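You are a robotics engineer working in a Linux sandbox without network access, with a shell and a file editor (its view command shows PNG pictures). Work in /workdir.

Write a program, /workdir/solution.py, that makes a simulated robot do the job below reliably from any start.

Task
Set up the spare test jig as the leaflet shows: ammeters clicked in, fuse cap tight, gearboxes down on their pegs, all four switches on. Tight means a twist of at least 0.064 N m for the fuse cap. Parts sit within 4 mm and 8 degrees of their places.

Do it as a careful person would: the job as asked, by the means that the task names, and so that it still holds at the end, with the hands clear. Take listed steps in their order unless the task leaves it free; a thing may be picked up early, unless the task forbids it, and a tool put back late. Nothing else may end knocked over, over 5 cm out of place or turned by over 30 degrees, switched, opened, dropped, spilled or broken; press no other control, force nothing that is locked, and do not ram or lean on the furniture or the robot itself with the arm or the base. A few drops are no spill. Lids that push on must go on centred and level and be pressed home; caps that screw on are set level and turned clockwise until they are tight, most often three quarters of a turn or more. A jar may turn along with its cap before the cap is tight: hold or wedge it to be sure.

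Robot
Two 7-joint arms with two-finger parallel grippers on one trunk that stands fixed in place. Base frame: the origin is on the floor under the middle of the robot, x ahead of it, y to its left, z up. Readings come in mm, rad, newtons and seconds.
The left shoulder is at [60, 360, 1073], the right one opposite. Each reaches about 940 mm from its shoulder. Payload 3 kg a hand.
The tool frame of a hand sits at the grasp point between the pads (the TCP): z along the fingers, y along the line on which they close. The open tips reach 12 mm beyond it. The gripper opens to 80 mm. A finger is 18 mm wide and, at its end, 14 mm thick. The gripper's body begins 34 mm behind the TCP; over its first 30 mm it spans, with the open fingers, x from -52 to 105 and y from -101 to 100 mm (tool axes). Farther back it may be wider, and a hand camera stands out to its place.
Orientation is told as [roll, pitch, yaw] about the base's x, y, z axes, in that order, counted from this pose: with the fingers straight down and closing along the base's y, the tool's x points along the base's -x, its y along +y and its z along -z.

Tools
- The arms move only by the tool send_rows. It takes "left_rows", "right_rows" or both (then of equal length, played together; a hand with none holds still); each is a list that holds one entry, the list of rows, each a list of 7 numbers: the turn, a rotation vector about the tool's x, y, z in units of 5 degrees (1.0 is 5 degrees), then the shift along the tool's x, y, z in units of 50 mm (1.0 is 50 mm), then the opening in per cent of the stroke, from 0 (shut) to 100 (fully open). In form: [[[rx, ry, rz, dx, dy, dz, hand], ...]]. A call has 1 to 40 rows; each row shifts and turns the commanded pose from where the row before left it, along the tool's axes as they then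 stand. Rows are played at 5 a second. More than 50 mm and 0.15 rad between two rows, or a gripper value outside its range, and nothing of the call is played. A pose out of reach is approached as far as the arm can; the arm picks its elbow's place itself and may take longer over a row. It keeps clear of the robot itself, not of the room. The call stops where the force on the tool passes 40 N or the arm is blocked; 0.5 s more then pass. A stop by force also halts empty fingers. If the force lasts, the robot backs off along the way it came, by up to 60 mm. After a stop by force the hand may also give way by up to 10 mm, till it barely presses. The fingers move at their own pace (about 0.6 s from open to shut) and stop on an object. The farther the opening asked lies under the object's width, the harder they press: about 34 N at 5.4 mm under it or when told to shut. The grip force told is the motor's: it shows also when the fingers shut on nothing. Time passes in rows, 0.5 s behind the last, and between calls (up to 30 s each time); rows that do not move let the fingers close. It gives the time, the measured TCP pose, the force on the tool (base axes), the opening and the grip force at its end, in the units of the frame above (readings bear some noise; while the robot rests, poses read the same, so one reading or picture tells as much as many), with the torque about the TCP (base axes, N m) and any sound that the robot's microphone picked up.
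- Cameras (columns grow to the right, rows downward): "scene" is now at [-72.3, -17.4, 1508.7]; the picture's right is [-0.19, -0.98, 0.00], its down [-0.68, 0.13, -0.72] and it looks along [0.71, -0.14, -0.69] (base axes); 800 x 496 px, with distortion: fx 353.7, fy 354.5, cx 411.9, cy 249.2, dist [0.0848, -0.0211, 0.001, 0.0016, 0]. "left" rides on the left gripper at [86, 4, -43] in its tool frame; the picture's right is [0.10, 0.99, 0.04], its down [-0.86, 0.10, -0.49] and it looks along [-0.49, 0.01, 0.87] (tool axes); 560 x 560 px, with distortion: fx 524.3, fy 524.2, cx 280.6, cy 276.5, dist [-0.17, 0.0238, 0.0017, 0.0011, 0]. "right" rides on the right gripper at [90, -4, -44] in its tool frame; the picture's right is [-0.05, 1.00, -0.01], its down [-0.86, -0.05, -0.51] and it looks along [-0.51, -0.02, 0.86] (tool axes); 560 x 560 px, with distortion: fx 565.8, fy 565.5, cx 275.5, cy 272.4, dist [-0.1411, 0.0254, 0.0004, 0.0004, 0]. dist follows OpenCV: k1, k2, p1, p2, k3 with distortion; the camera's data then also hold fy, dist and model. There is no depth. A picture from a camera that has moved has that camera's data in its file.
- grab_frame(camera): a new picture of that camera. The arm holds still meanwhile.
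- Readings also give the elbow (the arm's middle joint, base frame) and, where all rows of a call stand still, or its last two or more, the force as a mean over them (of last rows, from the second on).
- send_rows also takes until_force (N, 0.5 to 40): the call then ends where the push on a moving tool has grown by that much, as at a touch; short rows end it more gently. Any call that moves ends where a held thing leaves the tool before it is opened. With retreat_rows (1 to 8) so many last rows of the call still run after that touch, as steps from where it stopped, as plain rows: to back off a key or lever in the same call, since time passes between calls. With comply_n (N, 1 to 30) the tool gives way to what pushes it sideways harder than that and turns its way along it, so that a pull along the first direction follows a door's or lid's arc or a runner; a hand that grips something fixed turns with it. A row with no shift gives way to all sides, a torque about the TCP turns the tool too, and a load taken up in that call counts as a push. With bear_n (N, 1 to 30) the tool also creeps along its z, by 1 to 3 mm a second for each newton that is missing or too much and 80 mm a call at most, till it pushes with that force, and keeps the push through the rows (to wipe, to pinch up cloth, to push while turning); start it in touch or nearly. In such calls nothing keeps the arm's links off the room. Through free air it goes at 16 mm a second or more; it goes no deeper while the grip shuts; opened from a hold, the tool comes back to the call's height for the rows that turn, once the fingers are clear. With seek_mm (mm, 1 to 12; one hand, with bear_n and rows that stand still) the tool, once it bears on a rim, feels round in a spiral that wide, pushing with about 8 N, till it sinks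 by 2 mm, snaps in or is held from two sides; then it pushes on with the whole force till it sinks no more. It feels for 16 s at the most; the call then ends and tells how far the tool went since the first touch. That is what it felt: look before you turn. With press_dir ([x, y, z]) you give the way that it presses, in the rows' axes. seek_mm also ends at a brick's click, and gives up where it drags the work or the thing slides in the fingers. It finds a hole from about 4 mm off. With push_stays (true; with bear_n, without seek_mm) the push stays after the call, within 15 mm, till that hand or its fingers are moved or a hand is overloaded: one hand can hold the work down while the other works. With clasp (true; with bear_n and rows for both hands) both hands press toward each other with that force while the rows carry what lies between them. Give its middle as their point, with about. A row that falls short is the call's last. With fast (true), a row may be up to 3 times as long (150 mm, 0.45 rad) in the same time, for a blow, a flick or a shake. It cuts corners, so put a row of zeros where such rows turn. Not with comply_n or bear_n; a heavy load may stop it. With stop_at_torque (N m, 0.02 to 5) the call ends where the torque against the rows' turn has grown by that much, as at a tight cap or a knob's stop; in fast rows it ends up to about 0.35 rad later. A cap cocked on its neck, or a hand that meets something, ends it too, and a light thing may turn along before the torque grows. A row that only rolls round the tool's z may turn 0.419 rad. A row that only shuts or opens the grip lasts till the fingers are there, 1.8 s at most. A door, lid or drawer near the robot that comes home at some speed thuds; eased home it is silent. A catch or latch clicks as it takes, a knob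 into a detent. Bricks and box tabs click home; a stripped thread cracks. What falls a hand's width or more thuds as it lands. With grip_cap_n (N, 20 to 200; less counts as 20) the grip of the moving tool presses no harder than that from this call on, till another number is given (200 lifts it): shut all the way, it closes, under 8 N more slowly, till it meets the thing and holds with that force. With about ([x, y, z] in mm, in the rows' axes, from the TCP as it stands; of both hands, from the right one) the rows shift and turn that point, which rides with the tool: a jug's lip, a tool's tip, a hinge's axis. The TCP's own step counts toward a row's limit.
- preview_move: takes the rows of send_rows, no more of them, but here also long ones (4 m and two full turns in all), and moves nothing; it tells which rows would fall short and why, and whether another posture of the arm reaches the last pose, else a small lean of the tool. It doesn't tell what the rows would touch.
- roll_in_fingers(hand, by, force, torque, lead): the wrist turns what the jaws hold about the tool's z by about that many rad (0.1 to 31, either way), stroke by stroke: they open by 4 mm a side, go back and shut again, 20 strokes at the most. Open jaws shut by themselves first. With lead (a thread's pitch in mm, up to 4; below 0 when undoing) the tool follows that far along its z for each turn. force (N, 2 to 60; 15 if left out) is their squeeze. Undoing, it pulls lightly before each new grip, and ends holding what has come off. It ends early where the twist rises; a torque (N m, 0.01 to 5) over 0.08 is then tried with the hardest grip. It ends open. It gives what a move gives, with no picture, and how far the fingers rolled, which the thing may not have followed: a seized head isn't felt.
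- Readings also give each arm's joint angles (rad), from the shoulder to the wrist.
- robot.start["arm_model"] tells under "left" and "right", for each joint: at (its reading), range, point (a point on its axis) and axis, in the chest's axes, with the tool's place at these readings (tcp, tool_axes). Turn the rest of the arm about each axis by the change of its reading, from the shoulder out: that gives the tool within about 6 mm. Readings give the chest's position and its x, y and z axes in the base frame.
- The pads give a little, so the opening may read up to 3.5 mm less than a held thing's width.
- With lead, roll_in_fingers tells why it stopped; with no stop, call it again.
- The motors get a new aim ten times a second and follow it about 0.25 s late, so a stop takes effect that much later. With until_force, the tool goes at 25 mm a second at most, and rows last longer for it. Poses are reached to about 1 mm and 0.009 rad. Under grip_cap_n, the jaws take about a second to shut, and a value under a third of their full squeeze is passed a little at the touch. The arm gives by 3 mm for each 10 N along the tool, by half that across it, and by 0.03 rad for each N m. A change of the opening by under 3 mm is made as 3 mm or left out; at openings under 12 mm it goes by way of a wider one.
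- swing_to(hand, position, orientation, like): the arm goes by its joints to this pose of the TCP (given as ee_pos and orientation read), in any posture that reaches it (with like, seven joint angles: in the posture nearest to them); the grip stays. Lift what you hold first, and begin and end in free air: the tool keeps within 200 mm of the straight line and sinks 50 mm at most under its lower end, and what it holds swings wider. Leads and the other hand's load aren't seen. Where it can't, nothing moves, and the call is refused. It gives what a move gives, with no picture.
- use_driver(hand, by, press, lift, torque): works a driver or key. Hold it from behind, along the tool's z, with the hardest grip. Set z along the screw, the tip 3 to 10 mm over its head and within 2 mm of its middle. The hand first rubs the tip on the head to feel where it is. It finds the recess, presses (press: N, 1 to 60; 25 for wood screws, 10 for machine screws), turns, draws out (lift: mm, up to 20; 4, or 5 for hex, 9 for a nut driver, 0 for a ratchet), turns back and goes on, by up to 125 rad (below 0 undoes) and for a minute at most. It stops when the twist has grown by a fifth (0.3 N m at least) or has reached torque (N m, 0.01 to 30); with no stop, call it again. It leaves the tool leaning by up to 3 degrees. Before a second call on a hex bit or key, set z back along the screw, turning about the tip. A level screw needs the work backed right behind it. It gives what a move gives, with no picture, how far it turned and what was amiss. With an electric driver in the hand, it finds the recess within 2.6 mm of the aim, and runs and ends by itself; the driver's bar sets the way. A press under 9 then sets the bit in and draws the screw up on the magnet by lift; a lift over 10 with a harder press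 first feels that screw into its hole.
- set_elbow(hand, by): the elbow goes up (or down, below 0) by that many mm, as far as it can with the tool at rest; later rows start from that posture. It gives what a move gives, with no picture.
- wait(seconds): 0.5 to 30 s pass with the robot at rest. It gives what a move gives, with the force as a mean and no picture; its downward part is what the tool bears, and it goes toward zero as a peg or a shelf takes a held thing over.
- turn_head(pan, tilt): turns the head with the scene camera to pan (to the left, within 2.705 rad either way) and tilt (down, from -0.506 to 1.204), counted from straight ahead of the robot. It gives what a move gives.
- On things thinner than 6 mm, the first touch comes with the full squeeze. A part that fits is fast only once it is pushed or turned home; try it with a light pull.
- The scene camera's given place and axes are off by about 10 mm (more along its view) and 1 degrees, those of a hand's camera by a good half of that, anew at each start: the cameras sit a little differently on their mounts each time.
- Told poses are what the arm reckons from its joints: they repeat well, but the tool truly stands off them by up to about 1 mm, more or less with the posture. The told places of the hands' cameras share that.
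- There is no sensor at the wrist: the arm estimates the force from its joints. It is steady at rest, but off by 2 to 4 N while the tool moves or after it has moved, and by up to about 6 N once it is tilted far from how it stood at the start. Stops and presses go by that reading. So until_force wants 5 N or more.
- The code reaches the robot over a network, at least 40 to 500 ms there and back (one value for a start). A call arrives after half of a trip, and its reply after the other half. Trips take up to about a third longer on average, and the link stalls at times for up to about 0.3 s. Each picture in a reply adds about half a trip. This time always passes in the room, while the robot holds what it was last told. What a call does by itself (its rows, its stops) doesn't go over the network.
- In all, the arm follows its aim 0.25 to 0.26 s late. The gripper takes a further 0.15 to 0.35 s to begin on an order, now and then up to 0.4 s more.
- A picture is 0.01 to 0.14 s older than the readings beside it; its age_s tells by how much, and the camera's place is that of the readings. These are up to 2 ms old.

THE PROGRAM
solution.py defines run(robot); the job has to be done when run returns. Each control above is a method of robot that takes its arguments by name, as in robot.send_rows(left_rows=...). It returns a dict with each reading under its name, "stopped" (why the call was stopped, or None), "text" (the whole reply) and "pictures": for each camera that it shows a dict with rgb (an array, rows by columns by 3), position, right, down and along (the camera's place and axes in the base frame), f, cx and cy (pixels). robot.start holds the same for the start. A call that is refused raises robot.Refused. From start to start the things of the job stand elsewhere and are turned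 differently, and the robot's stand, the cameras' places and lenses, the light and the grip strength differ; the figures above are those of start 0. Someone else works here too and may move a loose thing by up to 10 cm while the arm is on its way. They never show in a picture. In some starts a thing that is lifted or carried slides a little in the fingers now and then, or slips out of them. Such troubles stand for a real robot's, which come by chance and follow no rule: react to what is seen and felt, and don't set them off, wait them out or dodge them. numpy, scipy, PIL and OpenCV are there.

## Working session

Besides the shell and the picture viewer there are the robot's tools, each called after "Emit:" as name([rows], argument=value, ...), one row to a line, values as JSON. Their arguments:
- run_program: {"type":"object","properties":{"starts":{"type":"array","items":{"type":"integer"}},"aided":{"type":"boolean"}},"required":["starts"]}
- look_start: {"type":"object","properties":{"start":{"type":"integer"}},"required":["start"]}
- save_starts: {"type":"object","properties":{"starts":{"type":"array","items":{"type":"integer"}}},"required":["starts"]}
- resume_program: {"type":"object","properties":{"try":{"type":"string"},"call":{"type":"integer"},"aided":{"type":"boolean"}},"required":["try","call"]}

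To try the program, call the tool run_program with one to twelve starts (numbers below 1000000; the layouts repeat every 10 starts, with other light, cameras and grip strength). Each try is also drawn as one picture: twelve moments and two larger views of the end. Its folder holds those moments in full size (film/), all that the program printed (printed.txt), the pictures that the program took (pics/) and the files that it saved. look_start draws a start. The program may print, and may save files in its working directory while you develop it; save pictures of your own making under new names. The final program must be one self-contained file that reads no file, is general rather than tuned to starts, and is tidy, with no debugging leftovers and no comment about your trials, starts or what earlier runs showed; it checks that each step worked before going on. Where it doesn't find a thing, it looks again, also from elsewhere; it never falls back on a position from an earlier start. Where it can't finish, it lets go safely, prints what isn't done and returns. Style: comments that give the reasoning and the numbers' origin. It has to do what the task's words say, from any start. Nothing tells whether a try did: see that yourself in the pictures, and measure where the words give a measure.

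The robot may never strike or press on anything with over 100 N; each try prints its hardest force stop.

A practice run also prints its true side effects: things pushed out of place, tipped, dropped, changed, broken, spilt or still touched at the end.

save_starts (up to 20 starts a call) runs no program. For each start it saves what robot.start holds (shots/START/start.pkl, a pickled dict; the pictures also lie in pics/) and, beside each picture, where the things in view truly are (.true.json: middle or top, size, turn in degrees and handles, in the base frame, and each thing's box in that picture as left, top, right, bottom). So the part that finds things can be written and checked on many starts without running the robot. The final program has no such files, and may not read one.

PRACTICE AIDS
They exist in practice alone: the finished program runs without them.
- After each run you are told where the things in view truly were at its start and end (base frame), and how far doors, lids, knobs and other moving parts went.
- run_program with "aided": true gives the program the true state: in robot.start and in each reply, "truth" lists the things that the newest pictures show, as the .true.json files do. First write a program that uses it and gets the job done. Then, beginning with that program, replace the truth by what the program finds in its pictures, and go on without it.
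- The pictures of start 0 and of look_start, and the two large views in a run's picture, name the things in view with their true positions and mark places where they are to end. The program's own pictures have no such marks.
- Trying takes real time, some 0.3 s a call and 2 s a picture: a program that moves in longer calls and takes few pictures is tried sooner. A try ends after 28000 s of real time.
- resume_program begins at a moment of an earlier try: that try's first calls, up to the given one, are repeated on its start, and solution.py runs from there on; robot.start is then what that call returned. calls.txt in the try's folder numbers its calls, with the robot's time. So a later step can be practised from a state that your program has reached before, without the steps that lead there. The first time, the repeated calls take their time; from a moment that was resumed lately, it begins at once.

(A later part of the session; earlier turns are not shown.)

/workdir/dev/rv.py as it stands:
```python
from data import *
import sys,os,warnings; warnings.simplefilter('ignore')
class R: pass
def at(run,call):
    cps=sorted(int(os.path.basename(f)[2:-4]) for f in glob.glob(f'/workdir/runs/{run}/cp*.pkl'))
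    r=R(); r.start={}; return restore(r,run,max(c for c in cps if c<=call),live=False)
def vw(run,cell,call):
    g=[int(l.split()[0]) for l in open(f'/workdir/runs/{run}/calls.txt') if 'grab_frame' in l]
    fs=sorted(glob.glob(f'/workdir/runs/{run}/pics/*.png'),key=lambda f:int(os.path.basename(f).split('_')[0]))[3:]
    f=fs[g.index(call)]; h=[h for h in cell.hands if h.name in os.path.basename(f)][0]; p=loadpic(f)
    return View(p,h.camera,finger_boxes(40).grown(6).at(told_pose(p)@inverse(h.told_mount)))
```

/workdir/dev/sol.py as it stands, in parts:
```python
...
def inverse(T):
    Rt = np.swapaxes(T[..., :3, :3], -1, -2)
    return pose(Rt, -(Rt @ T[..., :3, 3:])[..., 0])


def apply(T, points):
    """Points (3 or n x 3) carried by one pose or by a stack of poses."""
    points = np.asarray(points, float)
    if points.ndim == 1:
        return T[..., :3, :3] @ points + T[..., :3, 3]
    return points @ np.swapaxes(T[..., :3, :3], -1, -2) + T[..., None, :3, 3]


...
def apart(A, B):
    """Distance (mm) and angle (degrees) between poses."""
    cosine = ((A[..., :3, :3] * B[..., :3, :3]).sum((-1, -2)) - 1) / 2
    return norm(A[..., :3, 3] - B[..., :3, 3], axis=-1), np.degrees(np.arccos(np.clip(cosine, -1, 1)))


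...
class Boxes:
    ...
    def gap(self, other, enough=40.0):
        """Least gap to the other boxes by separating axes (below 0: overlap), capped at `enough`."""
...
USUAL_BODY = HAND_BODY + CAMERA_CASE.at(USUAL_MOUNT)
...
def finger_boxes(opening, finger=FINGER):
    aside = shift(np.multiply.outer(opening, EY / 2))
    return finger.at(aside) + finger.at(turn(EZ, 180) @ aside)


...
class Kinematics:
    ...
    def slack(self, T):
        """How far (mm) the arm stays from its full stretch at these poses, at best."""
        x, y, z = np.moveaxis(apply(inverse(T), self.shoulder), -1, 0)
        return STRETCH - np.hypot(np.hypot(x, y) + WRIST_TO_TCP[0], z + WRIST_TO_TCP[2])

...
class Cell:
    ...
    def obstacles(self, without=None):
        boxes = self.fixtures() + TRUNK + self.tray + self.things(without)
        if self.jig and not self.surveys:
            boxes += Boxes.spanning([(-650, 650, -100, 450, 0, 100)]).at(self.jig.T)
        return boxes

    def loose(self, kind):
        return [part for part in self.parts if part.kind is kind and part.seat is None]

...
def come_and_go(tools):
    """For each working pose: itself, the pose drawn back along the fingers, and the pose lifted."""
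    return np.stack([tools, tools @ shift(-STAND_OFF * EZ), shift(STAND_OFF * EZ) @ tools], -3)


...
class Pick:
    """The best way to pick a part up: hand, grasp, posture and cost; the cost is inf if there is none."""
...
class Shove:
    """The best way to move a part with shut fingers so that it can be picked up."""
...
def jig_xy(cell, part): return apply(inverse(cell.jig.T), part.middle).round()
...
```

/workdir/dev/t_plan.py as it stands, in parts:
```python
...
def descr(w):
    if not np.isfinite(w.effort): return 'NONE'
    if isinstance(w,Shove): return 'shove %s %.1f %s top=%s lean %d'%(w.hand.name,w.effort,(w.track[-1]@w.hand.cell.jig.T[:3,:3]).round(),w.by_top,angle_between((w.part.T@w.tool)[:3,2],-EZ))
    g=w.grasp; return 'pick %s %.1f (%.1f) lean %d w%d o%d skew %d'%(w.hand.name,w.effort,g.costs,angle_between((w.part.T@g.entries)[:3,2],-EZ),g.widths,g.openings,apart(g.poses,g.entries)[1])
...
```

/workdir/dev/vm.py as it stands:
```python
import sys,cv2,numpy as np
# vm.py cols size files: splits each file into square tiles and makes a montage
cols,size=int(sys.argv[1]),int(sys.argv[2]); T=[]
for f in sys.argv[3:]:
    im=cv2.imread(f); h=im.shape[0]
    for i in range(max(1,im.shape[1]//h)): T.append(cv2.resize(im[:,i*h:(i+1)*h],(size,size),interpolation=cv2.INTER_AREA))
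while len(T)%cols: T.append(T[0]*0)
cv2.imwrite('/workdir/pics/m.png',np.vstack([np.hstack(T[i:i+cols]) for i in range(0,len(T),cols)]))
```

Emit:
run_program(starts=[111,113,114,116,117,120])

```text
start 111: the program ran to its end; ended at 1280 s after 632 calls; force stops 0; side effects: none; picture: runs/032_start111/film.png
truly, at the start (base frame, mm): yellow gearbox middle [820.0, 284.0, 775.0], turned -102.0 degrees; yellow gearbox middle [694.0, 300.0, 778.0], turned 90.0 degrees; yellow gearbox middle [917.0, 215.0, 775.0], turned 174.0 degrees; yellow gearbox middle [925.0, 484.0, 775.0], turned 165.0 degrees; plug-in ammeter middle [900.0, -372.0, 753.0], turned -170.0 degrees; plug-in ammeter middle [729.0, -195.0, 749.0], turned 86.0 degrees; plug-in ammeter middle [789.0, -304.0, 765.0], turned 105.0 degrees; plug-in ammeter middle [547.0, -241.0, 749.0], turned 151.0 degrees; fuse cap middle [656.0, -194.0, 745.0], turned 57.0 degrees; spare jig first switch middle [635.0, 242.0, 800.0], turned to -0.0 degrees (shut 0.0, open 32.0); spare jig second switch middle [625.0, 141.0, 800.0], turned to -0.0 degrees (shut 0.0, open 32.0); meter holder middle [740.0, -354.0, 750.0], turned -75.0 degrees
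truly, at the end (base frame, mm): yellow gearbox middle [741.0, 217.0, 846.0], turned -96.0 degrees; yellow gearbox middle [720.0, 14.0, 846.0], turned -96.0 degrees; yellow gearbox middle [731.0, 116.0, 846.0], turned -95.0 degrees; yellow gearbox middle [710.0, -86.0, 846.0], turned -96.0 degrees; plug-in ammeter middle [823.0, 7.0, 821.0], turned -96.0 degrees; plug-in ammeter middle [813.0, -93.0, 821.0], turned -96.0 degrees; plug-in ammeter middle [833.0, 108.0, 821.0], turned -96.0 degrees; plug-in ammeter middle [843.0, 209.0, 821.0], turned -95.0 degrees; fuse cap middle [610.0, -157.0, 803.0], turned -76.0 degrees
truly, parts that move: spare jig first switch turns from 0 (shut) to 32 (open) degrees: -0 at the start, -0 to 32 on the way, 32 at the end; spare jig second switch turns from 0 (shut) to 32 (open) degrees: -0 at the start, -0 to 32 on the way, 32 at the end; spare jig third switch turns from 0 (shut) to 32 (open) degrees: -0 at the start, -0 to 32 on the way, 32 at the end; spare jig fourth switch turns from 0 (shut) to 32 (open) degrees: -0 at the start, -0 to 32 on the way, 32 at the end
calls 629 sim 1280 real 1035 setbacks 0 searches 0 []

start 113: the program ran to its end; ended at 1548 s after 561 calls; force stops 0; side effects: none; picture: runs/032_start113/film.png
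truly, at the start (base frame, mm): yellow gearbox middle [733.0, 372.0, 784.0], turned 86.0 degrees; yellow gearbox middle [622.0, 433.0, 784.0], turned 25.0 degrees; yellow gearbox middle [907.0, 488.0, 779.0], turned 117.0 degrees; yellow gearbox middle [856.0, 265.0, 778.0], turned -171.0 degrees; plug-in ammeter middle [706.0, -317.0, 765.0], turned 92.0 degrees; plug-in ammeter middle [849.0, -98.0, 751.0], turned 172.0 degrees; plug-in ammeter middle [871.0, -20.0, 762.0], turned 86.0 degrees; plug-in ammeter middle [826.0, -225.0, 757.0], turned 151.0 degrees; fuse cap middle [585.0, -442.0, 747.0], turned 62.0 degrees; spare jig first switch middle [587.0, 266.0, 804.0], turned to -0.0 degrees (shut 0.0, open 32.0); gearbox holder middle [724.0, 417.0, 743.0], turned -94.0 degrees; meter holder middle [731.0, -305.0, 752.0], turned -88.0 degrees
truly, at the end (base frame, mm): yellow gearbox middle [733.0, 372.0, 784.0], turned 86.0 degrees; yellow gearbox middle [622.0, 433.0, 784.0], turned 25.0 degrees; yellow gearbox middle [907.0, 488.0, 779.0], turned 117.0 degrees; yellow gearbox middle [856.0, 265.0, 778.0], turned -171.0 degrees; plug-in ammeter middle [784.0, -81.0, 826.0], turned -94.0 degrees; plug-in ammeter middle [799.0, 131.0, 826.0], turned -94.0 degrees; plug-in ammeter middle [856.0, -10.0, 754.0], turned 86.0 degrees; plug-in ammeter middle [806.0, 238.0, 826.0], turned -93.0 degrees; fuse cap middle [585.0, -442.0, 747.0], turned 62.0 degrees
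truly, parts that move: spare jig first switch turns from 0 (shut) to 32 (open) degrees: -0 at the start, -0 to -0 on the way, -0 at the end; spare jig second switch turns from 0 (shut) to 32 (open) degrees: -0 at the start, -0 to -0 on the way, -0 at the end; spare jig third switch turns from 0 (shut) to 32 (open) degrees: -0 at the start, -0 to -0 on the way, -0 at the end; spare jig fourth switch turns from 0 (shut) to 32 (open) degrees: -0 at the start, -0 to -0 on the way, -0 at the end
calls 561 sim 1548 real 1572 setbacks 22 searches 5 ['560 1542s PRINT Giving up: no way was found to seat every ammeter. Not done: clicking the ammeters in, screwing the fuse cap tight, setting the gearboxes on their pegs, checking the parts over, switching on.']

start 114: the program ran to its end; ended at 1115 s after 653 calls; force stops 0; side effects: none; picture: runs/032_start114/film.png
truly, at the start (base frame, mm): yellow gearbox middle [566.0, 461.0, 774.0], turned 83.0 degrees; yellow gearbox middle [578.0, 290.0, 780.0], turned -80.0 degrees; yellow gearbox middle [879.0, 330.0, 774.0], turned 145.0 degrees; yellow gearbox middle [613.0, 243.0, 778.0], turned -82.0 degrees; plug-in ammeter middle [847.0, -249.0, 756.0], turned 150.0 degrees; plug-in ammeter middle [738.0, -483.0, 750.0], turned 97.0 degrees; plug-in ammeter middle [596.0, -323.0, 747.0], turned -63.0 degrees; plug-in ammeter middle [866.0, -466.0, 753.0], turned -100.0 degrees; fuse cap middle [760.0, -382.0, 749.0], turned -16.0 degrees; spare jig fourth switch middle [591.0, -140.0, 801.0], turned to -0.0 degrees (shut 0.0, open 32.0); gearbox holder middle [662.0, 349.0, 738.0], turned -80.0 degrees; spare jig third switch middle [578.0, -32.0, 801.0], turned to -0.0 degrees (shut 0.0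, open 32.0)
truly, at the end (base frame, mm): yellow gearbox middle [681.0, 73.0, 850.0], turned -84.0 degrees; yellow gearbox middle [692.0, -35.0, 850.0], turned -84.0 degrees; yellow gearbox middle [706.0, -142.0, 850.0], turned -83.0 degrees; yellow gearbox middle [669.0, 180.0, 850.0], turned -83.0 degrees; plug-in ammeter middle [814.0, -126.0, 823.0], turned -83.0 degrees; plug-in ammeter middle [789.0, 88.0, 823.0], turned -83.0 degrees; plug-in ammeter middle [776.0, 195.0, 823.0], turned -83.0 degrees; plug-in ammeter middle [802.0, -19.0, 823.0], turned -83.0 degrees; fuse cap middle [618.0, -239.0, 804.0], turned -94.0 degrees
truly, parts that move: spare jig fourth switch turns from 0 (shut) to 32 (open) degrees: -0 at the start, -0 to 32 on the way, 32 at the end; spare jig third switch turns from 0 (shut) to 32 (open) degrees: -0 at the start, -0 to 32 on the way, 32 at the end; spare jig first switch turns from 0 (shut) to 32 (open) degrees: -0 at the start, -0 to 32 on the way, 32 at the end; spare jig second switch turns from 0 (shut) to 32 (open) degrees: -0 at the start, -0 to 32 on the way, 32 at the end
calls 651 sim 1115 real 1031 setbacks 0 searches 0 []

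start 116: the program ran to its end; ended at 1018 s after 619 calls; force stops 0; side effects: none; picture: runs/032_start116/film.png
truly, at the start (base frame, mm): yellow gearbox middle [750.0, 416.0, 778.0], turned -8.0 degrees; yellow gearbox middle [663.0, 369.0, 771.0], turned 138.0 degrees; yellow gearbox middle [918.0, 421.0, 771.0], turned -101.0 degrees; yellow gearbox middle [710.0, 634.0, 771.0], turned 178.0 degrees; plug-in ammeter middle [788.0, -398.0, 747.0], turned -2.0 degrees; plug-in ammeter middle [641.0, -349.0, 747.0], turned 176.0 degrees; plug-in ammeter middle [930.0, -328.0, 751.0], turned -150.0 degrees; plug-in ammeter middle [664.0, -417.0, 747.0], turned 46.0 degrees; fuse cap middle [917.0, -252.0, 744.0], turned -2.0 degrees; spare jig first switch middle [622.0, 281.0, 794.0], turned to -0.0 degrees (shut 0.0, open 32.0); spare jig second switch middle [627.0, 188.0, 794.0], turned to -0.0 degrees (shut 0.0, open 32.0); spare jig third switch middle [632.0, 95.0, 794.0], turned to -0.0 degrees (shut 0.0, open 32.0); gearbox holder middle [725.0, 469.0, 742.0], turned -85.0 degrees
truly, at the end (base frame, mm): yellow gearbox middle [722.0, 272.0, 837.0], turned -87.0 degrees; yellow gearbox middle [731.0, 86.0, 837.0], turned -88.0 degrees; yellow gearbox middle [735.0, -7.0, 837.0], turned -88.0 degrees; yellow gearbox middle [726.0, 180.0, 837.0], turned -87.0 degrees; plug-in ammeter middle [821.0, 187.0, 814.0], turned -87.0 degrees; plug-in ammeter middle [826.0, 93.0, 814.0], turned -87.0 degrees; plug-in ammeter middle [830.0, 0.0, 814.0], turned -87.0 degrees; plug-in ammeter middle [816.0, 280.0, 814.0], turned -87.0 degrees; fuse cap middle [654.0, -85.0, 797.0], turned -131.0 degrees
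truly, parts that move: spare jig first switch turns from 0 (shut) to 32 (open) degrees: -0 at the start, -0 to 32 on the way, 32 at the end; spare jig second switch turns from 0 (shut) to 32 (open) degrees: -0 at the start, -0 to 32 on the way, 32 at the end; spare jig third switch turns from 0 (shut) to 32 (open) degrees: -0 at the start, -0 to 32 on the way, 32 at the end; spare jig fourth switch turns from 0 (shut) to 32 (open) degrees: -0 at the start, -0 to 32 on the way, 32 at the end
calls 617 sim 1018 real 861 setbacks 0 searches 0 []

start 117: the program ran to its end; ended at 1390 s after 707 calls; force stops 0; side effects: none; picture: runs/032_start117/film.png
truly, at the start (base frame, mm): yellow gearbox middle [743.0, 420.0, 771.0], turned 6.0 degrees; yellow gearbox middle [580.0, 202.0, 771.0], turned 29.0 degrees; yellow gearbox middle [925.0, 320.0, 777.0], turned 75.0 degrees; yellow gearbox middle [856.0, 67.0, 771.0], turned -6.0 degrees; plug-in ammeter middle [595.0, -556.0, 749.0], turned 126.0 degrees; plug-in ammeter middle [716.0, -551.0, 751.0], turned 24.0 degrees; plug-in ammeter middle [674.0, -312.0, 749.0], turned -108.0 degrees; plug-in ammeter middle [788.0, -377.0, 750.0], turned 38.0 degrees; fuse cap middle [915.0, -432.0, 742.0], turned 45.0 degrees; spare jig first switch middle [589.0, 109.0, 796.0], turned to -0.0 degrees (shut 0.0, open 32.0); spare jig second switch middle [579.0, 8.0, 796.0], turned to -0.0 degrees (shut 0.0, open 32.0); spare jig fourth switch middle [558.0, -192.0, 796.0], turned to -0.0 degrees (shut 0.0, open 32.0); spare jig third switch middle [568.0, -92.0, 796.0], turned to -0.0 degrees (shut 0.0, open 32.0); meter holder middle [639.0, -447.0, 747.0], turned -96.0 degrees; gearbox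 holder middle [799.0, 247.0, 738.0], turned -87.0 degrees
truly, at the end (base frame, mm): yellow gearbox middle [683.0, -17.0, 842.0], turned -97.0 degrees; yellow gearbox middle [694.0, 83.0, 842.0], turned -96.0 degrees; yellow gearbox middle [672.0, -117.0, 842.0], turned -97.0 degrees; yellow gearbox middle [662.0, -217.0, 842.0], turned -96.0 degrees; plug-in ammeter middle [796.0, 75.0, 817.0], turned -95.0 degrees; plug-in ammeter middle [785.0, -25.0, 817.0], turned -96.0 degrees; plug-in ammeter middle [775.0, -125.0, 817.0], turned -96.0 degrees; plug-in ammeter middle [764.0, -225.0, 817.0], turned -97.0 degrees; fuse cap middle [563.0, -288.0, 799.0], turned 163.0 degrees
truly, parts that move: spare jig first switch turns from 0 (shut) to 32 (open) degrees: -0 at the start, -0 to 32 on the way, 32 at the end; spare jig second switch turns from 0 (shut) to 32 (open) degrees: -0 at the start, -0 to 32 on the way, 32 at the end; spare jig fourth switch turns from 0 (shut) to 32 (open) degrees: -0 at the start, -0 to 32 on the way, 32 at the end; spare jig third switch turns from 0 (shut) to 32 (open) degrees: -0 at the start, -0 to 32 on the way, 32 at the end
calls 704 sim 1390 real 1344 setbacks 5 searches 0 []

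start 120: the program ran to its end; ended at 1604 s after 916 calls; force stops 1, the hardest at 40 N; side effects: none; picture: runs/032_start120/film.png
truly, at the start (base frame, mm): yellow gearbox middle [750.0, 218.0, 781.0], turned -119.0 degrees; yellow gearbox middle [774.0, 51.0, 775.0], turned 77.0 degrees; yellow gearbox middle [897.0, 95.0, 781.0], turned -100.0 degrees; yellow gearbox middle [872.0, 258.0, 775.0], turned 30.0 degrees; plug-in ammeter middle [699.0, -716.0, 750.0], turned 81.0 degrees; plug-in ammeter middle [564.0, -665.0, 750.0], turned -173.0 degrees; plug-in ammeter middle [692.0, -411.0, 753.0], turned -100.0 degrees; plug-in ammeter middle [494.0, -526.0, 750.0], turned -23.0 degrees; fuse cap middle [675.0, -472.0, 752.0], turned 13.0 degrees; spare jig first switch middle [652.0, 11.0, 799.0], turned to -0.0 degrees (shut 0.0, open 32.0); spare jig second switch middle [630.0, -85.0, 799.0], turned to -0.0 degrees (shut 0.0, open 32.0); spare jig fourth switch middle [585.0, -278.0, 799.0], turned to -0.0 degrees (shut 0.0, open 32.0); gearbox holder middle [804.0, 146.0, 743.0], turned -119.0 degrees; spare jig third switch middle [608.0, -182.0, 799.0], turned to -0.0 degrees (shut 0.0, open 32.0)
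truly, at the end (base frame, mm): yellow gearbox middle [749.0, -26.0, 844.0], turned -102.0 degrees; yellow gearbox middle [706.0, -219.0, 844.0], turned -104.0 degrees; yellow gearbox middle [684.0, -316.0, 844.0], turned -103.0 degrees; yellow gearbox middle [727.0, -122.0, 844.0], turned -104.0 degrees; plug-in ammeter middle [827.0, -143.0, 820.0], turned -103.0 degrees; plug-in ammeter middle [805.0, -239.0, 820.0], turned -103.0 degrees; plug-in ammeter middle [849.0, -47.0, 820.0], turned -103.0 degrees; plug-in ammeter middle [782.0, -336.0, 820.0], turned -103.0 degrees; fuse cap middle [578.0, -372.0, 803.0], turned -23.0 degrees
truly, parts that move: spare jig first switch turns from 0 (shut) to 32 (open) degrees: -0 at the start, -0 to 32 on the way, 32 at the end; spare jig second switch turns from 0 (shut) to 32 (open) degrees: -0 at the start, -0 to 32 on the way, 32 at the end; spare jig fourth switch turns from 0 (shut) to 32 (open) degrees: -0 at the start, -0 to 32 on the way, 32 at the end; spare jig third switch turns from 0 (shut) to 32 (open) degrees: -0 at the start, -0 to 32 on the way, 32 at the end
calls 912 sim 1604 real 1512 setbacks 4 searches 2 []
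```

```bash
cd /workdir; grep -E "PICK|SHOVE|SETBACK|SEARCH|PUT DOWN| SEAT " runs/032_start113/log.txt | cut -c1-170; for s in 117 120; do echo == $s; grep -E -B1 "SETBACK|SEARCH|40 N" runs/032_start$s/log.txt | grep -v -E "PRINT|CHECKP|^--" | cut -c1-220; grep -E "SHOVE|PUT DOWN" runs/032_start$s/log.txt | cut -c1-160; done
```

```text
49 113s PICK ammeter [173. 283. 15.] right 27.5 21.7 [[ -0.05 0.01 1. ] [ -0.07 1. -0.02] [ 24.16 -20.67 30.75]] 62.0 71.2
57 135s PUT DOWN [532.34 115.84 14.27] [ 0. -1. 0.] 23.8 [27.77 27.77 27.77]
76 210s SETBACK no way to get at the ammeter
80 234s PICK ammeter [401. 155. 29.] right 6.6 2.0 [[ 1. 0. 0. ] [ 0. -0.94 -0.34] [ 0. -0.53 11.72]] 68.2 78.2
101 287s PUT DOWN [-445.45 62.78 11.19] [-0. -0.87 0.5 ] 39.1 [20.68 20.68 20.68]
116 350s SHOVE ammeter [ 93. 301. 25.] right 41.3 [-8.32 39.13 0. ] False [ 0.49 0.11 -0.86]
129 392s PICK ammeter [301. 269. 21.] right 9.2 4.6 [[ 1. 0. 0. ] [ 0. -0.98 0.17] [ 0. 5.33 11.72]] 68.2 78.2
149 437s SEAT ammeter 0 left [ 0.18 -0.02 -0.98]
171 497s SETBACK no way to get at the ammeter
175 521s PICK ammeter [-463. 57. 15.] left 8.3 3.0 [[-1. 0. -0. ] [ 0. 0.98 0.17] [ 0. -6.39 36.21]] 68.2 78.2
195 573s SEAT ammeter 3 right [ 0.01 0.17 -0.99]
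224 646s PICK ammeter [548. 131. 15.] right 7.4 2.6 [[-1. 0. -0. ] [ 0. 0.98 0.17] [ 0. -6.39 11.72]] 68.2 78.2
247 700s SEAT ammeter 1 left [ 0.34 -0.02 -0.94]
273 774s SETBACK no way to get at the ammeter
277 802s SETBACK no way to get at the ammeter
281 829s SETBACK no way to get at the ammeter
285 849s SETBACK no way to get at the ammeter
285 849s SEARCH 
332 941s SETBACK no way to get at the ammeter
336 960s SETBACK no way to get at the ammeter
340 980s SETBACK no way to get at the ammeter
344 999s SETBACK no way to get at the ammeter
344 999s SEARCH 
390 1092s SETBACK no way to get at the ammeter
394 1113s SETBACK no way to get at the ammeter
398 1133s SETBACK no way to get at the ammeter
402 1153s SETBACK no way to get at the ammeter
402 1153s SEARCH 
448 1243s SETBACK no way to get at the ammeter
452 1265s SETBACK no way to get at the ammeter
456 1287s SETBACK no way to get at the ammeter
460 1308s SETBACK no way to get at the ammeter
460 1308s SEARCH 
506 1403s SETBACK no way to get at the ammeter
510 1424s SETBACK no way to get at the ammeter
514 1445s SETBACK no way to get at the ammeter
518 1465s SETBACK no way to get at the ammeter
518 1465s SEARCH 
== 117
289 581s SETBACK the fuse cap didn't go into its seat
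338 700s SETBACK the fuse cap didn't go into its seat
526 1048s SETBACK the gearbox has slid too far for this handover
534 1072s SETBACK the gearbox has slid too far for this handover
605 1221s SETBACK the gearbox needed a closer look
289 581s PUT DOWN [525.83 109.69 10.35] [-0.34 0.94 0. ] 16.8 [33.38 26.92 39.83]
== 120
49 98s SETBACK no way to get at the gearbox
337 599s SEARCH 
379 650s SEARCH 
471 830s SETBACK the fuse cap didn't go into its seat
675 1168s SETBACK the gearbox has slid too far in the fingers
778 1378s SETBACK the gearbox didn't go into its seat
865 1519s   reach None [-0.18 1.13 0.07] 0.365 [-2.4 0.3 2.5]
869 1524s     > send_rows ['until_force'] stopped in row 13 (right hand): the force on the tool passed its limit at 40 N (the readings are from after th heard: click
62 153s PUT DOWN [-498.86 43.56 15.84] [ 1. 0. -0.] 41.0 [35.73 35.73 35.73]
432 753s PUT DOWN [517.59 92.23 10.2 ] [-0.5 0.87 0. ] 17.5 [32.06 40.69 23.43]
471 830s PUT DOWN [525.87 105.11 10.23] [-0.34 0.94 0. ] 15.8 [48.08 47.88 48.28]
```

```bash
cd /workdir && R=runs/032_start113; ls $R/v00[4-7]* $R/v01[12]* $R/v027*; python dev/vm.py 4 380 $R/v0076_review.jpg $R/v0273_review.jpg; sed -n '/^116 /,/^129 /p' $R/log.txt | cut -c1-200
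```

```text
runs/032_start113/v0045_review.jpg
runs/032_start113/v0049_review.jpg
runs/032_start113/v0053_last.jpg
runs/032_start113/v0067_load.jpg
runs/032_start113/v0076_review.jpg
runs/032_start113/v0116_review.jpg
runs/032_start113/v0119_last.jpg
runs/032_start113/v0129_review.jpg
runs/032_start113/v0273_review.jpg
runs/032_start113/v0277_review.jpg
116 350s   review ammeter [ 93. 301. 25.] 0.898 0.308
116 350s SHOVE ammeter [ 93. 301. 25.] right 41.3 [-8.32 39.13 0. ] False [ 0.49 0.11 -0.86]
119 360s   last look 0.769 92.4 0.338
121 364s   reach None [-0.63 0.07 0.49] 0.248 [ 0.4 -0.5 -1.1]
124 371s CHECKPOINT 
129 392s   review ammeter [300. 270. 20.] 0.931 1.448
```

View /workdir/pics/m.png

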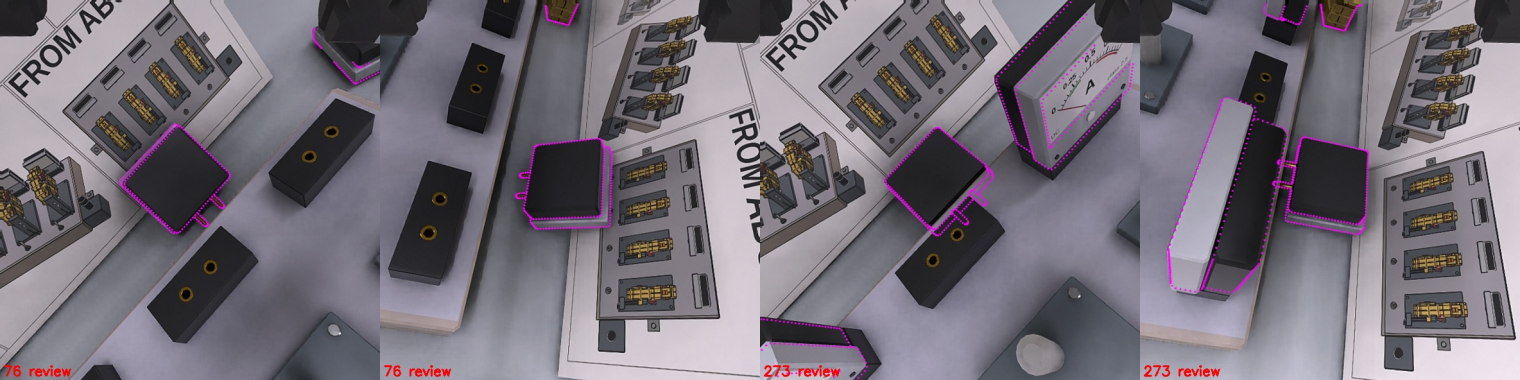

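```bash
cd /workdir && grep -E "PICK|SHOVE|SETBACK|review ammeter|shut|stopped|reach" runs/029_start3/log.txt | cut -c1-190 | head -50; cd dev; cat > t_can.py <<'EOF'
from rv import *
from t_plan import descr
for run,c in (('032_start113',75),('032_start113',165)):
    cell=at(run,c); kind=cell.ammeter; part=min(cell.loose(kind),key=lambda p:norm(jig_xy(cell,p)[:2]-(93,301))); cell.parts=[part]
    if c>100: 
        c2=at(run,400); part.T=c2.loose(c2.ammeter)[0].T
    J=inverse(cell.jig.T)
    print(cell.jig.scale,cell.jig.bench,(J@part.T)[:3].round(2),[apply(J,h.arm.shoulder) for h in cell.hands],(J@cell.leaflet.poses[0])[:3],cell.leaflet.halves[0])
    old=kind.changed; rec={}
    def ch(n,c):
        g,f=old(n,c); rec['g'],rec['f']=g,f; return g,f
    kind.changed=ch; om=kind.makeshifts
    def mk(T,t): rec['t']=t; r=om(T,t); rec['r']=r; return r
    kind.makeshifts=mk
    w=Pick(cell,part,makeshift=True); print(descr(w),len(rec['r']))
    g,f=rec['g'],rec['f']; t=rec['t'](part.T@g.entries,g.openings); o=np.argsort(g.costs+4*f+3*(f>0)+t)
    ob=cell.obstacles(part)
    for k in o[:4]:
        T=part.T@g.entries[k]; P=come_and_go(T)
        print('  w%.0f o%.0f cost %.1f flaw %.1f tight %.1f'%(g.widths[k],g.openings[k],g.costs[k],f[k],t[k]),(g.poses[k,:3,3]/kind.scale).round(),'skew %.0f'%apart(g.poses[k],g.entries[k])[1],'fing',finger_boxes(g.openings[k]).at(P).gap(ob).round(),'body',USUAL_BODY.at(P).gap(ob).round(),'slack',[float(h.arm.slack(T).round()) for h in cell.hands])
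    print([descr(Shove(cell,part)) for i in range(3)])
EOF
OMP_NUM_THREADS=1 python t_can.py
```

```text
6 18s   review ammeter [172. 283. 17.] 0.843 1.523
6 18s   review ammeter [ 92. 300. 26.] 0.852 2.5
6 18s PICK ammeter [173. 282. 16.] right 26.9 20.7 [[ 0.06 -0.19 -0.98] [ -0.01 0.98 -0.19] [ 20.92 -15.2 30.85]] 62.0 80.0
11 30s   reach None [ 0.23 -0.04 0.16] 0.352 [ 0.1 -0.9 1.3]
12 32s   shut 62.4 62.0 39.9 [ 0. -1.6 1.1]
13 34s     > send_rows []  right hand out of reach, approached as far as the arm can: row 6 (row 6: the arm is stretched; short by 10.0 mm and 0.0 rad)
22 53s     > send_rows ['until_force'] stopped in row 15 (right hand): the force on the tool changed by as much as was asked; the commanded pose now 
30 70s   review ammeter [ 91. 301. 24.] 0.836 3.5
30 70s SHOVE ammeter [ 92. 300. 26.] right 35.8 [-9.95 -1.05 0. ] True [ 0.48 0.6 -0.64]
36 87s   reach None [-0.08 -0.15 -0.25] 0.201 [ 0.2 -0.3 0.5]
44 109s   review ammeter [ 94. 291. 26.] 0.451 3.7
44 109s SETBACK no way to get at the ammeter
48 124s SHOVE ammeter [ 92. 284. 20.] right 45.1 [ 1.57 -29.96 0. ] True [ 0.45 0.35 -0.82]
54 140s   reach None [ 0.3 -0.1 -0.68] 0.215 [-0.6 -0.7 1.7]
65 164s SHOVE ammeter [120. 288. 20.] right 33.2 [ -4.71 -89.88 0. ] True [ 0.48 0.2 -0.85]
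70 177s   reach None [-0.38 0.33 -1.52] 0.434 [ 0.5 -0.5 0.9]
80 201s   review ammeter [299. 269. 23.] 0.832 2.2
80 201s   review ammeter [211. 291. 20.] 0.810 7.3
80 201s PICK ammeter [213. 291. 15.] right 21.2 15.7 [[-1. -0. 0.05] [ 0.02 -0.96 0.27] [-0.09 18.71 31.51]] 68.2 75.1
85 214s   reach None [ 0.48 -0.06 -0.14] 0.432 [ 0. -1.4 1.3]
86 215s   shut 67.9 68.2 39.8 [-0.1 -0.3 0.2]
95 238s     > send_rows ['until_force'] stopped in row 16 (right hand): the force on the tool changed by as much as was asked; the commanded pose now 
1.0651287849638849 735.7387253905488 [[ -1.     0.06  -0.    92.34]
 [ -0.04  -0.63   0.77 282.09]
 [  0.04   0.77   0.63  10.51]] [array([-231.24, -535.13,  337.36]), array([ 487.13, -486.71,  337.36])] [[  1.    -0.    -0.   -29.73]
 [  0.     0.87   0.5  405.74]
 [ -0.    -0.5    0.87 114.94]] [198.    15.   141.38]
pick right 31.3 (10.4) lean 32 w68 o80 skew 5 131
  w68 o78 cost 9.3 flaw 0.0 tight 25.6 [ 0. 17. 28.] skew 7 fing [23. 32. 40.] body [ 3. 29. 35.] slack [-27.0, 5.0]
  w68 o78 cost 9.0 flaw 0.0 tight 26.0 [ 0. 17. 28.] skew 7 fing [23. 32. 40.] body [ 3. 29. 35.] slack [-27.0, 5.0]
  w68 o78 cost 9.0 flaw 0.0 tight 26.1 [ 0. 17. 29.] skew 7 fing [23. 33. 40.] body [ 3. 29. 35.] slack [-27.0, 5.0]
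  w68 o78 cost 7.9 flaw 0.0 tight 27.2 [ 0. 16. 29.] skew 6 fing [23. 33. 40.] body [ 3. 28. 34.] slack [-28.0, 4.0]
['NONE', 'NONE', 'NONE']
1.0651287849638849 735.7387253905488 [[ -1.    -0.02   0.    84.58]
 [  0.    -0.2    0.98 261.24]
 [ -0.02   0.98   0.2   13.83]] [array([-231.24, -535.13,  337.36]), array([ 487.13, -486.71,  337.36])] [[  1.    -0.    -0.   -29.73]
 [  0.     0.87   0.5  405.74]
 [ -0.    -0.5    0.87 114.94]] [198.    15.   141.38]
NONE 144
  w68 o80 cost 9.3 flaw 0.0 tight 74.3 [-0. 12. 11.] skew 14 fing [ 4.  8. 23.] body [-4. 16. 24.] slack [-36.0, 5.0]
  w68 o80 cost 11.4 flaw 0.0 tight 72.3 [-0. 12. 11.] skew 15 fing [ 3.  8. 22.] body [-4. 14. 23.] slack [-38.0, 5.0]
  w68 o80 cost 10.1 flaw 0.0 tight 74.0 [-0. 12. 11.] skew 14 fing [ 3.  7. 22.] body [-4. 15. 21.] slack [-36.0, 5.0]
  w68 o80 cost 10.8 flaw 0.0 tight 73.6 [-0. 11. 11.] skew 16 fing [ 1.  7. 22.] body [-4. 12. 22.] slack [-39.0, 6.0]
['NONE', 'NONE', 'NONE']
```

```bash
cd /workdir && f() { awk -v a=$2 -v b=$3 '$1>=a && $1<=b' runs/$1/log.txt | grep -v -E "CHECKPOINT|PRINT" | sed 's/the force on the tool changed by as much as was asked; the commanded pose now//' | cut -c1-${4:-170}; }; declare -f f > dev/f.sh; f 032_start117 262 362; echo; f 032_start120 330 475 | grep -v -E "review (gear|amm)"
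```

```text
264 537s   last look 0.962 51.9 0.410
266 540s   reach None [ 0.1 -0.24 0.17] 0.106 [ 0. -0.2 2.6]
267 542s   shut 19.1 20.9 39.4 [0.2 0.2 1.7]
268 544s options [11.76] inf
268 544s SEAT fuse cap 0 right [-0.42 0.62 -0.66]
276 564s   load 2 0.906 1.200
281 571s     > send_rows ['until_force'] stopped in row 10 (right hand):  
281 571s   lowered [-1.34 -0.78 2.96] [4.8 0.9 0.7]
283 571s   load 1 0.532 0.629
283 571s     searched 0.739 0.645 6.2
288 576s   load 2 0.490 2.8
288 576s     searched 0.490 0.618 2.8
288 576s     searched 0.656 0.674 8.6
288 576s   in [-1.8 1.32 1.56] 5.8
289 581s SETBACK the fuse cap didn't go into its seat
289 581s options [inf] inf
289 581s PUT DOWN [525.83 109.69 10.35] [-0.34 0.94 0. ] 16.8 [33.38 26.92 39.83]
296 598s   load 2 0.540 1.477
296 598s     searched 0.540 0.593 1.477
296 598s     searched 0.540 0.614 1.477
297 604s     > send_rows ['until_force'] stopped in row 15 (right hand):  
305 619s   review fuse cap [522. 109. 12.] 0.799 6.7
305 619s     searched 0.922 7.2
305 619s PICK fuse cap [527. 113. 9.] right 8.6 5.5 [[-1. -0. 0. ] [ 0. -0.98 -0.17] [ 0. 7.06 9.07]] 20.9 30.9
308 627s   last look 0.902 44.3 0.386
310 631s   reach None [ 0.06 -0.01 0.21] 0.100 [0.9 0.4 2.8]
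311 632s   shut 19.2 20.9 39.1 [0.9 0.2 2.9]
312 634s options [5.87] inf
312 634s SEAT fuse cap 0 right [ 0.1 0.98 -0.17]
320 653s   load 2 0.737 1.520
325 660s     > send_rows ['until_force'] stopped in row 10 (right hand):  
325 660s   lowered [-0.78 -0.82 3.23] [-0.2 0.6 2.8]
326 677s     > send_rows ['bear_n' 'seek_mm' 'press_dir'] stopped in row 2 (right hand): it sank and bears again, or is held from two sides; the commanded pose is now t t
327 678s     > send_rows ['until_force'] stopped in row 2 (right hand):  l 
327 678s   lowered [-1.05 -0.93 3.16] [0.2 0.3 1. ]
328 683s     > send_rows ['bear_n' 'seek_mm' 'press_dir'] stopped in row 2 (right hand): it sank and bears again, or is held from two sides; the commanded pose is now t t
329 684s     > send_rows ['until_force'] stopped in row 3 (right hand):  l 
329 684s   lowered [-0.39 -0.68 3.18] [0.7 0.9 1. ]
330 691s     > send_rows ['bear_n' 'seek_mm' 'press_dir'] stopped in row 2 (right hand): it sank and bears again, or is held from two sides; the commanded pose is now t t
332 691s   load 1 0.753 0.801
337 695s   load 2 0.559 0.620
337 695s     searched 0.559 0.519 0.620
337 695s     searched 0.559 0.534 0.620
337 695s   in [-1.31 -1.67 2.86] 3.5
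338 700s SETBACK the fuse cap didn't go into its seat
338 700s options [10.4] inf
338 700s SEAT fuse cap 0 right [ 0.11 0.99 -0.13]
345 712s   load 2 0.755 0.792
350 719s     > send_rows ['until_force'] stopped in row 10 (right hand):  
350 719s   lowered [-0.88 -0.86 2.67] [ 1.4 -0.7 2.1]
352 719s   load 1 0.754 0.618
352 719s   in [-1.47 -0.97 2.86] 3.4
356 722s   SEATED fuse cap 0 2 0.655 [-1.08 -0.99 2.68] 3.4
356 722s   easiest right 7.8 [-0.02 0.08 -1. ]

337 599s   SEATED ammeter 0 3 0.789 [2.15 2.64 0.68] 3.4
337 599s SEARCH 
379 650s     searched 0.830 4.6
379 650s     searched 0.698 6.8
379 650s   seed fuse cap [312. 124.] 0.983 0.617
379 650s   seed fuse cap [-116. 476.] 0.474 0.317
379 650s   seed fuse cap [-180. 236.] 0.415 0.480
379 650s   seed fuse cap [180. 236.] 0.411 0.370
379 650s   seed fuse cap [304. 132.] 0.406 0.617
379 650s   seed fuse cap [-112. 464.] 0.404 0.305
379 650s   seed fuse cap [348. 232.] 0.384 0.223
379 650s   seed fuse cap [ 20. 244.] 0.379 0
379 650s   seed fuse cap [-476. 16.] 0.377 0.321
379 650s   seed fuse cap [-500. 136.] 0.369 0.466
379 650s   seed fuse cap [204. 48.] 0.365 0
379 650s   seed fuse cap [-204. 212.] 0.358 0.366
379 650s   seed fuse cap [-36. 224.] 0.794 0
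379 650s   seed fuse cap [-140. 224.] 0.757 0
379 650s   seed fuse cap [ 44. 224.] 0.723 0
379 650s   seed fuse cap [-152. 228.] 0.673 0.615
379 650s   seed fuse cap [144. 224.] 0.647 0.576
379 650s   seed fuse cap [72. 44.] 0.606 0.400
379 650s   seed fuse cap [-48. 224.] 0.597 0
379 650s   seed fuse cap [156. 224.] 0.582 0.558
379 650s   seed fuse cap [168. 44.] 0.558 0.379
379 650s   seed fuse cap [ 56. 228.] 0.555 0.439
379 650s   seed fuse cap [-80. 200.] 0.549 0.394
379 650s   seed fuse cap [-148. 40.] 0.532 0.516
379 650s SEARCH 
421 714s   seed fuse cap [312. 124.] 0.974 0.580
421 714s   seed fuse cap [-116. 460.] 0.605 0.219
421 714s   seed fuse cap [-116. 472.] 0.600 0.256
421 714s   seed fuse cap [-476. 180.] 0.525 0.488
421 714s   seed fuse cap [-204. -8.] 0.520 0.518
421 714s   seed fuse cap [324. 124.] 0.512 0.657
425 737s   review fuse cap [306. 126. 13.] 0.642 2.2
425 737s     searched 0.692 6.7
425 737s PICK fuse cap [306. 127. 17.] right 21.1 5.7 [[ 0. 0. 1. ] [ 0.5 -0.87 0. ] [-1.99 3.45 -3.79]] 36.9 46.9
428 746s   last look 0.698 49.7 0.205
430 749s   reach None [ 0.3 -0.08 0.19] 0.390 [-0.5 0. 1.4]
431 751s   shut 36.4 36.9 32.9 [-0.9 -0.1 0.6]
432 753s options [inf] inf
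432 753s PUT DOWN [517.59 92.23 10.2 ] [-0.5 0.87 0. ] 17.5 [32.06 40.69 23.43]
434 763s     > send_rows ['until_force'] stopped in row 16 (right hand):  
440 775s   review fuse cap [513. 93. 11.] 1.000 2.2
440 775s PICK fuse cap [514. 95. 11.] right 7.1 4.2 [[-0.87 -0.5 0. ] [ 0.49 -0.85 -0.17] [-3.49 6.04 8.97]] 20.6 30.6
443 783s   last look 0.934 42.4 0.358
445 786s   reach None [-0.46 -0.67 -0.43] 0.320 [-0.8 -0.7 1.3]
447 788s   shut 18.7 20.6 33.6 [-0.4 -1.4 1.3]
448 790s options [5.61] inf
448 790s SEAT fuse cap 0 right [ 0.21 0.96 -0.18]
456 808s   load 2 0.824 2.4
461 814s     > send_rows ['until_force'] stopped in row 9 (right hand):  l 
461 814s   lowered [ 0.12 -1.01 5.31] [-0.1 -4.4 3.8]
462 819s     > send_rows ['bear_n' 'seek_mm' 'press_dir'] stopped in row 2 (right hand): it sank and bears again, or is held from two sides; the commanded pose is now t t
463 820s     > send_rows ['until_force'] stopped in row 2 (right hand):  l 
463 820s   lowered [ 1.78 -2.17 0.5 ] [-0.3 -5.7 4.8]
465 820s   load 1 0.585 1.798
465 820s     searched 0.585 0.515 1.798
465 820s     searched 0.585 0.466 1.798
470 827s   load 2 0.589 1.285
470 827s     searched 0.752 0.712 13.1
470 827s   in [ 0.89 -2.29 2.55] 13.1
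471 830s SETBACK the fuse cap didn't go into its seat
471 830s options [inf] inf
471 830s PUT DOWN [525.87 105.11 10.23] [-0.34 0.94 0. ] 15.8 [48.08 47.88 48.28]
474 840s     > send_rows ['until_force'] stopped in row 14 (right hand):  
```

```bash
cd /workdir && . dev/f.sh; grep -h " jig " runs/03[12]*/log.txt | cut -c1-150; grep SEATED runs/032_start120/log.txt | cut -c1-100; f 032_start120 655 680; f 032_start120 755 800;  for r in runs/03[12]*; do echo $r $(grep "SEATED fuse" $r/log.txt | sed 's/.*cap 0 . //'); done
```

```text
45 63s jig [ 619.12 -146.25 737.45] 0.984 [0.89 0.79 0.52 0.87 0.74 0.84 0.93 0.87] [ 2 4 5 3 12 14 15 13]
45 81s jig [607.01 163.61 740.73] 1.051 [0.87 0.82 0.86 0.88 0.83 0.95 0.93 0.94] [ 2 4 5 3 12 15 14 13]
45 56s jig [649.73 64.3 745.28] 1.081 [0.94 0.88 0.86 0.84 0.82 0.96 0.9 0.95] [ 2 4 5 3 12 15 14 13]
46 80s jig [602.48 8.33 746.46] 1.054 [0.88 0.9 0.89 0.94 0.91 0.95 0.91 0.96] [ 2 4 5 3 12 15 14 13]
45 77s jig [622.03 79.2 734.55] 1.013 [0.85 0.9 0.87 0.95 0.8 0.89 0.89 0.83] [ 2 4 5 3 12 15 14 13]
45 76s jig [578.26 93.2 735.74] 1.065 [0.88 0.9 0.85 0.95 0.8 0.93 0.92 0.93] [ 2 4 5 3 12 15 14 13]
45 64s jig [576.64 9.39 732.8 ] 1.075 [0.88 0.85 0.81 0.87 0.78 0.91 0.83 0.89] [ 2 5 4 3 12 15 14 13]
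45 59s jig [632.79 129.93 734.72] 0.932 [0.9 0.86 0.88 0.92 0.9 0.92 0.88 0.87] [ 2 5 4 3 12 14 13 15]
45 67s jig [574.06 -54.02 731. ] 1.008 [0.9 0.89 0.88 0.9 0.84 0.94 0.94 0.92] [ 2 5 4 3 12 14 15 13]
45 62s jig [ 617.8 -147.52 733.95] 0.996 [0.86 0.87 0.79 0.87 0.78 0.95 0.89 0.91] [ 2 4 5 3 12 15 14 13]
141 281s   SEATED ammeter 3 2 0.686 [-0.53 -1.3 0.15] 1.673
200 395s   SEATED ammeter 2 2 0.700 [-0.65 -0.46 -0.19] 1.403
265 489s   SEATED ammeter 1 2 0.716 [0.61 2.13 0.43] 1.997
329 584s   SEATED ammeter 0 2 0.736 [ 3.6 0.54 -0.35] 3.5
337 599s   SEATED ammeter 0 3 0.789 [2.15 2.64 0.68] 3.4
516 906s   SEATED fuse cap 0 2 0.710 [ 2.38 -2.54 0.93] 3.5
577 1018s   SEATED fuse cap 0 0 0 [0. 0. 0.] 0.000
585 1032s   SEATED fuse cap 0 3 0.819 [ 0.29 -2.02 -0.23] 2.0
622 1088s   SEATED gearbox 0 2 0.656 [-0.31 0.88 -1.23] 1.824
720 1245s   SEATED gearbox 1 2 0.568 [ 1.3 0.87 -0.81] 1.994
796 1399s   SEATED gearbox 3 2 0.660 [-1.97 -2.21 -0.14] 2.7
842 1480s   SEATED gearbox 2 2 0.635 [-0.48 2.3 -0.49] 2.4
860 1507s   SEATED gearbox 1 4 0.723 [ 0. -0.75 -0.61] 1.679
860 1507s   SEATED gearbox 2 4 0.753 [-0.04 0.54 0.61] 0.999
860 1507s   SEATED gearbox 0 4 0.768 [-0.74 -1.18 -0.91] 1.953
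860 1507s   SEATED gearbox 3 4 0.760 [-0.37 0.75 0.25] 1.147
860 1507s   SEATED ammeter 1 4 0.680 [ 0.08 0.9 -0.01] 0.783
860 1507s   SEATED ammeter 2 4 0.725 [-0.63 0.53 0.85] 1.109
860 1507s   SEATED ammeter 0 4 0.753 [-0.07 0.69 -0.03] 0.662
860 1507s   SEATED ammeter 3 4 0.774 [-0.85 0.06 1.12] 1.448
860 1507s   SEATED fuse cap 0 2 0.822 [ 0.13 -2.07 1.88] 2.9
659 1144s   load 1 0.742 2.9
661 1149s   reach None [-0.38 0.65 0.32] 0.304 [ 0.9 0. -4.8]
663 1151s   shut 27.7 27.9 33.0 [-1.4 0.4 -5.1]
665 1154s options [8.65 inf inf] 17.2
665 1154s SEAT gearbox 1 left [ 0.34 -0.07 -0.94]
675 1168s   load 2 0.526 3.8
675 1168s     searched 0.528 0.513 4.0
675 1168s     searched 0.530 0.502 4.0
675 1168s SETBACK the gearbox has slid too far in the fingers
675 1168s options [inf inf inf] 17.2
675 1168s   meeting [-40.24 91.48 275.67] 10.8
675 1168s HANDOVER to right [[-1. 0. 0. ] [ 0. -0.5 0.87] [ 0. 7.97 12.95]] 26.1
760 1314s   load 2 0.666 3.9
760 1314s     searched 0.666 0.633 3.9
765 1322s     > send_rows ['until_force'] stopped in row 4 (right hand):  l 
765 1322s   lowered [ 0.18 2.96 38.41] [ 0.5 -0.8 0.2]
766 1326s     > send_rows ['bear_n' 'seek_mm' 'press_dir'] stopped in row 2 (right hand): it sank and bears again, or is held from two sides; the commanded pose is now t 
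767 1328s     > send_rows ['until_force'] stopped in row 3 (right hand):  l 
767 1328s   lowered [-0.3 2.87 33.37] [ 0.2 -1. 0.6]
768 1345s     > send_rows ['bear_n' 'seek_mm' 'press_dir']  right hand out of reach, approached as far as the arm can: row 2 (row 2: the arm is stretched; short by 0.0 mm
769 1346s     > send_rows ['until_force'] stopped in row 3 (right hand):  l 
769 1346s   lowered [-1.21 4.86 28.93] [ 1.1 -1.2 1.2]
770 1369s     > send_rows ['bear_n' 'seek_mm' 'press_dir']  right hand out of reach, approached as far as the arm can: row 2 (row 2: the arm is stretched; short by 0.0 mm
772 1369s   load 1 0.289 4.5
772 1369s     searched 0.697 0.698 12.6
777 1375s   load 2 0.683 3.6
777 1375s     searched 0.683 0.649 3.6
777 1375s   in [-0.48 -2.12 30.87] 33.5
778 1378s     > send_rows []  right hand out of reach, approached as far as the arm can: row 5 (row 5: the arm is stretched; short by 7.0 mm and 0.0 rad)
778 1378s SETBACK the gearbox didn't go into its seat
778 1378s options [12.12 11.34] 12.0
778 1378s SEAT gearbox 3 right [-0.29 0.1 -0.95]
785 1386s   load 2 0.641 1.923
785 1386s     searched 0.641 0.657 1.923
790 1396s     > send_rows ['until_force'] stopped in row 15 (right hand):  
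790 1396s   lowered [-1.97 0.42 -1.34] [0.1 1.9 0.8]
792 1396s   load 1 0.705 1.588
792 1396s   in [-2.06 -0.08 -1.28] 2.1
796 1399s   SEATED gearbox 3 2 0.660 [-1.97 -2.21 -0.14] 2.7
runs/031_start110
runs/031_start112 0.679 [ 0.2 -0.66 1.01] 1.563 0 [0. 0. 0.] 0.000 0.827 [-0.22 -0.11 -1.15] 1.190 0.485 [ 1.83 4.4 -1.72] 4.8 0.817 [-0.13 -0.22 -0.97] 1.027
runs/031_start118 0.668 [ 0.65 0.55 -0.03] 3.1 0 [0. 0. 0.] 0.000 0.815 [-0.49 0.21 -1.43] 1.551 0.583 [-1.04 -1.38 0.72] 2.1
runs/031_start119 0.840 [-0.21 0.54 2.18] 2.4 0 [0. 0. 0.] 0.000 0.805 [-0.48 0.32 -0.89] 1.138 0.684 [-0.65 -0.6 0.15] 1.041
runs/032_start111 0.768 [-0.09 0.1 2.49] 3.2 0 [0. 0. 0.] 0.000 0.829 [-0.44 0.86 -0.95] 1.399 0.814 [-0.56 -0.31 -0.95] 2.2
runs/032_start113
runs/032_start114 0.777 [-0.94 2.63 2.2 ] 4.8 0.790 [0.27 0.8 1.55] 1.835 0 [0. 0. 0.] 0.000 0.798 [-0.07 0.86 -1.57] 1.806 0.758 [-0.3 -0.32 -1.53] 2.3
runs/032_start116 0.793 [ 0.53 -0.58 1.8 ] 2.1 0 [0. 0. 0.] 0.000 0.790 [ 0.2 -0.17 -1.14] 1.215 0.549 [2.32 0.97 0.89] 3.2
runs/032_start117 0.655 [-1.08 -0.99 2.68] 3.4 0 [0. 0. 0.] 0.000 0.796 [-0.51 0.31 -0.68] 0.939 0.774 [-0.16 -1.34 0.48] 2.2
runs/032_start120 0.710 [ 2.38 -2.54 0.93] 3.5 0 [0. 0. 0.] 0.000 0.819 [ 0.29 -2.02 -0.23] 2.0 0.822 [ 0.13 -2.07 1.88] 2.9
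```

```bash
cd /workdir && R=runs/032_start120; python dev/vm.py 4 380 $R/v0337_seat.jpg $R/v0428_last.jpg $R/v0425_review.jpg $R/v0470_load.jpg runs/032_start117/v0288_load.jpg
```

```text
(no output)
```

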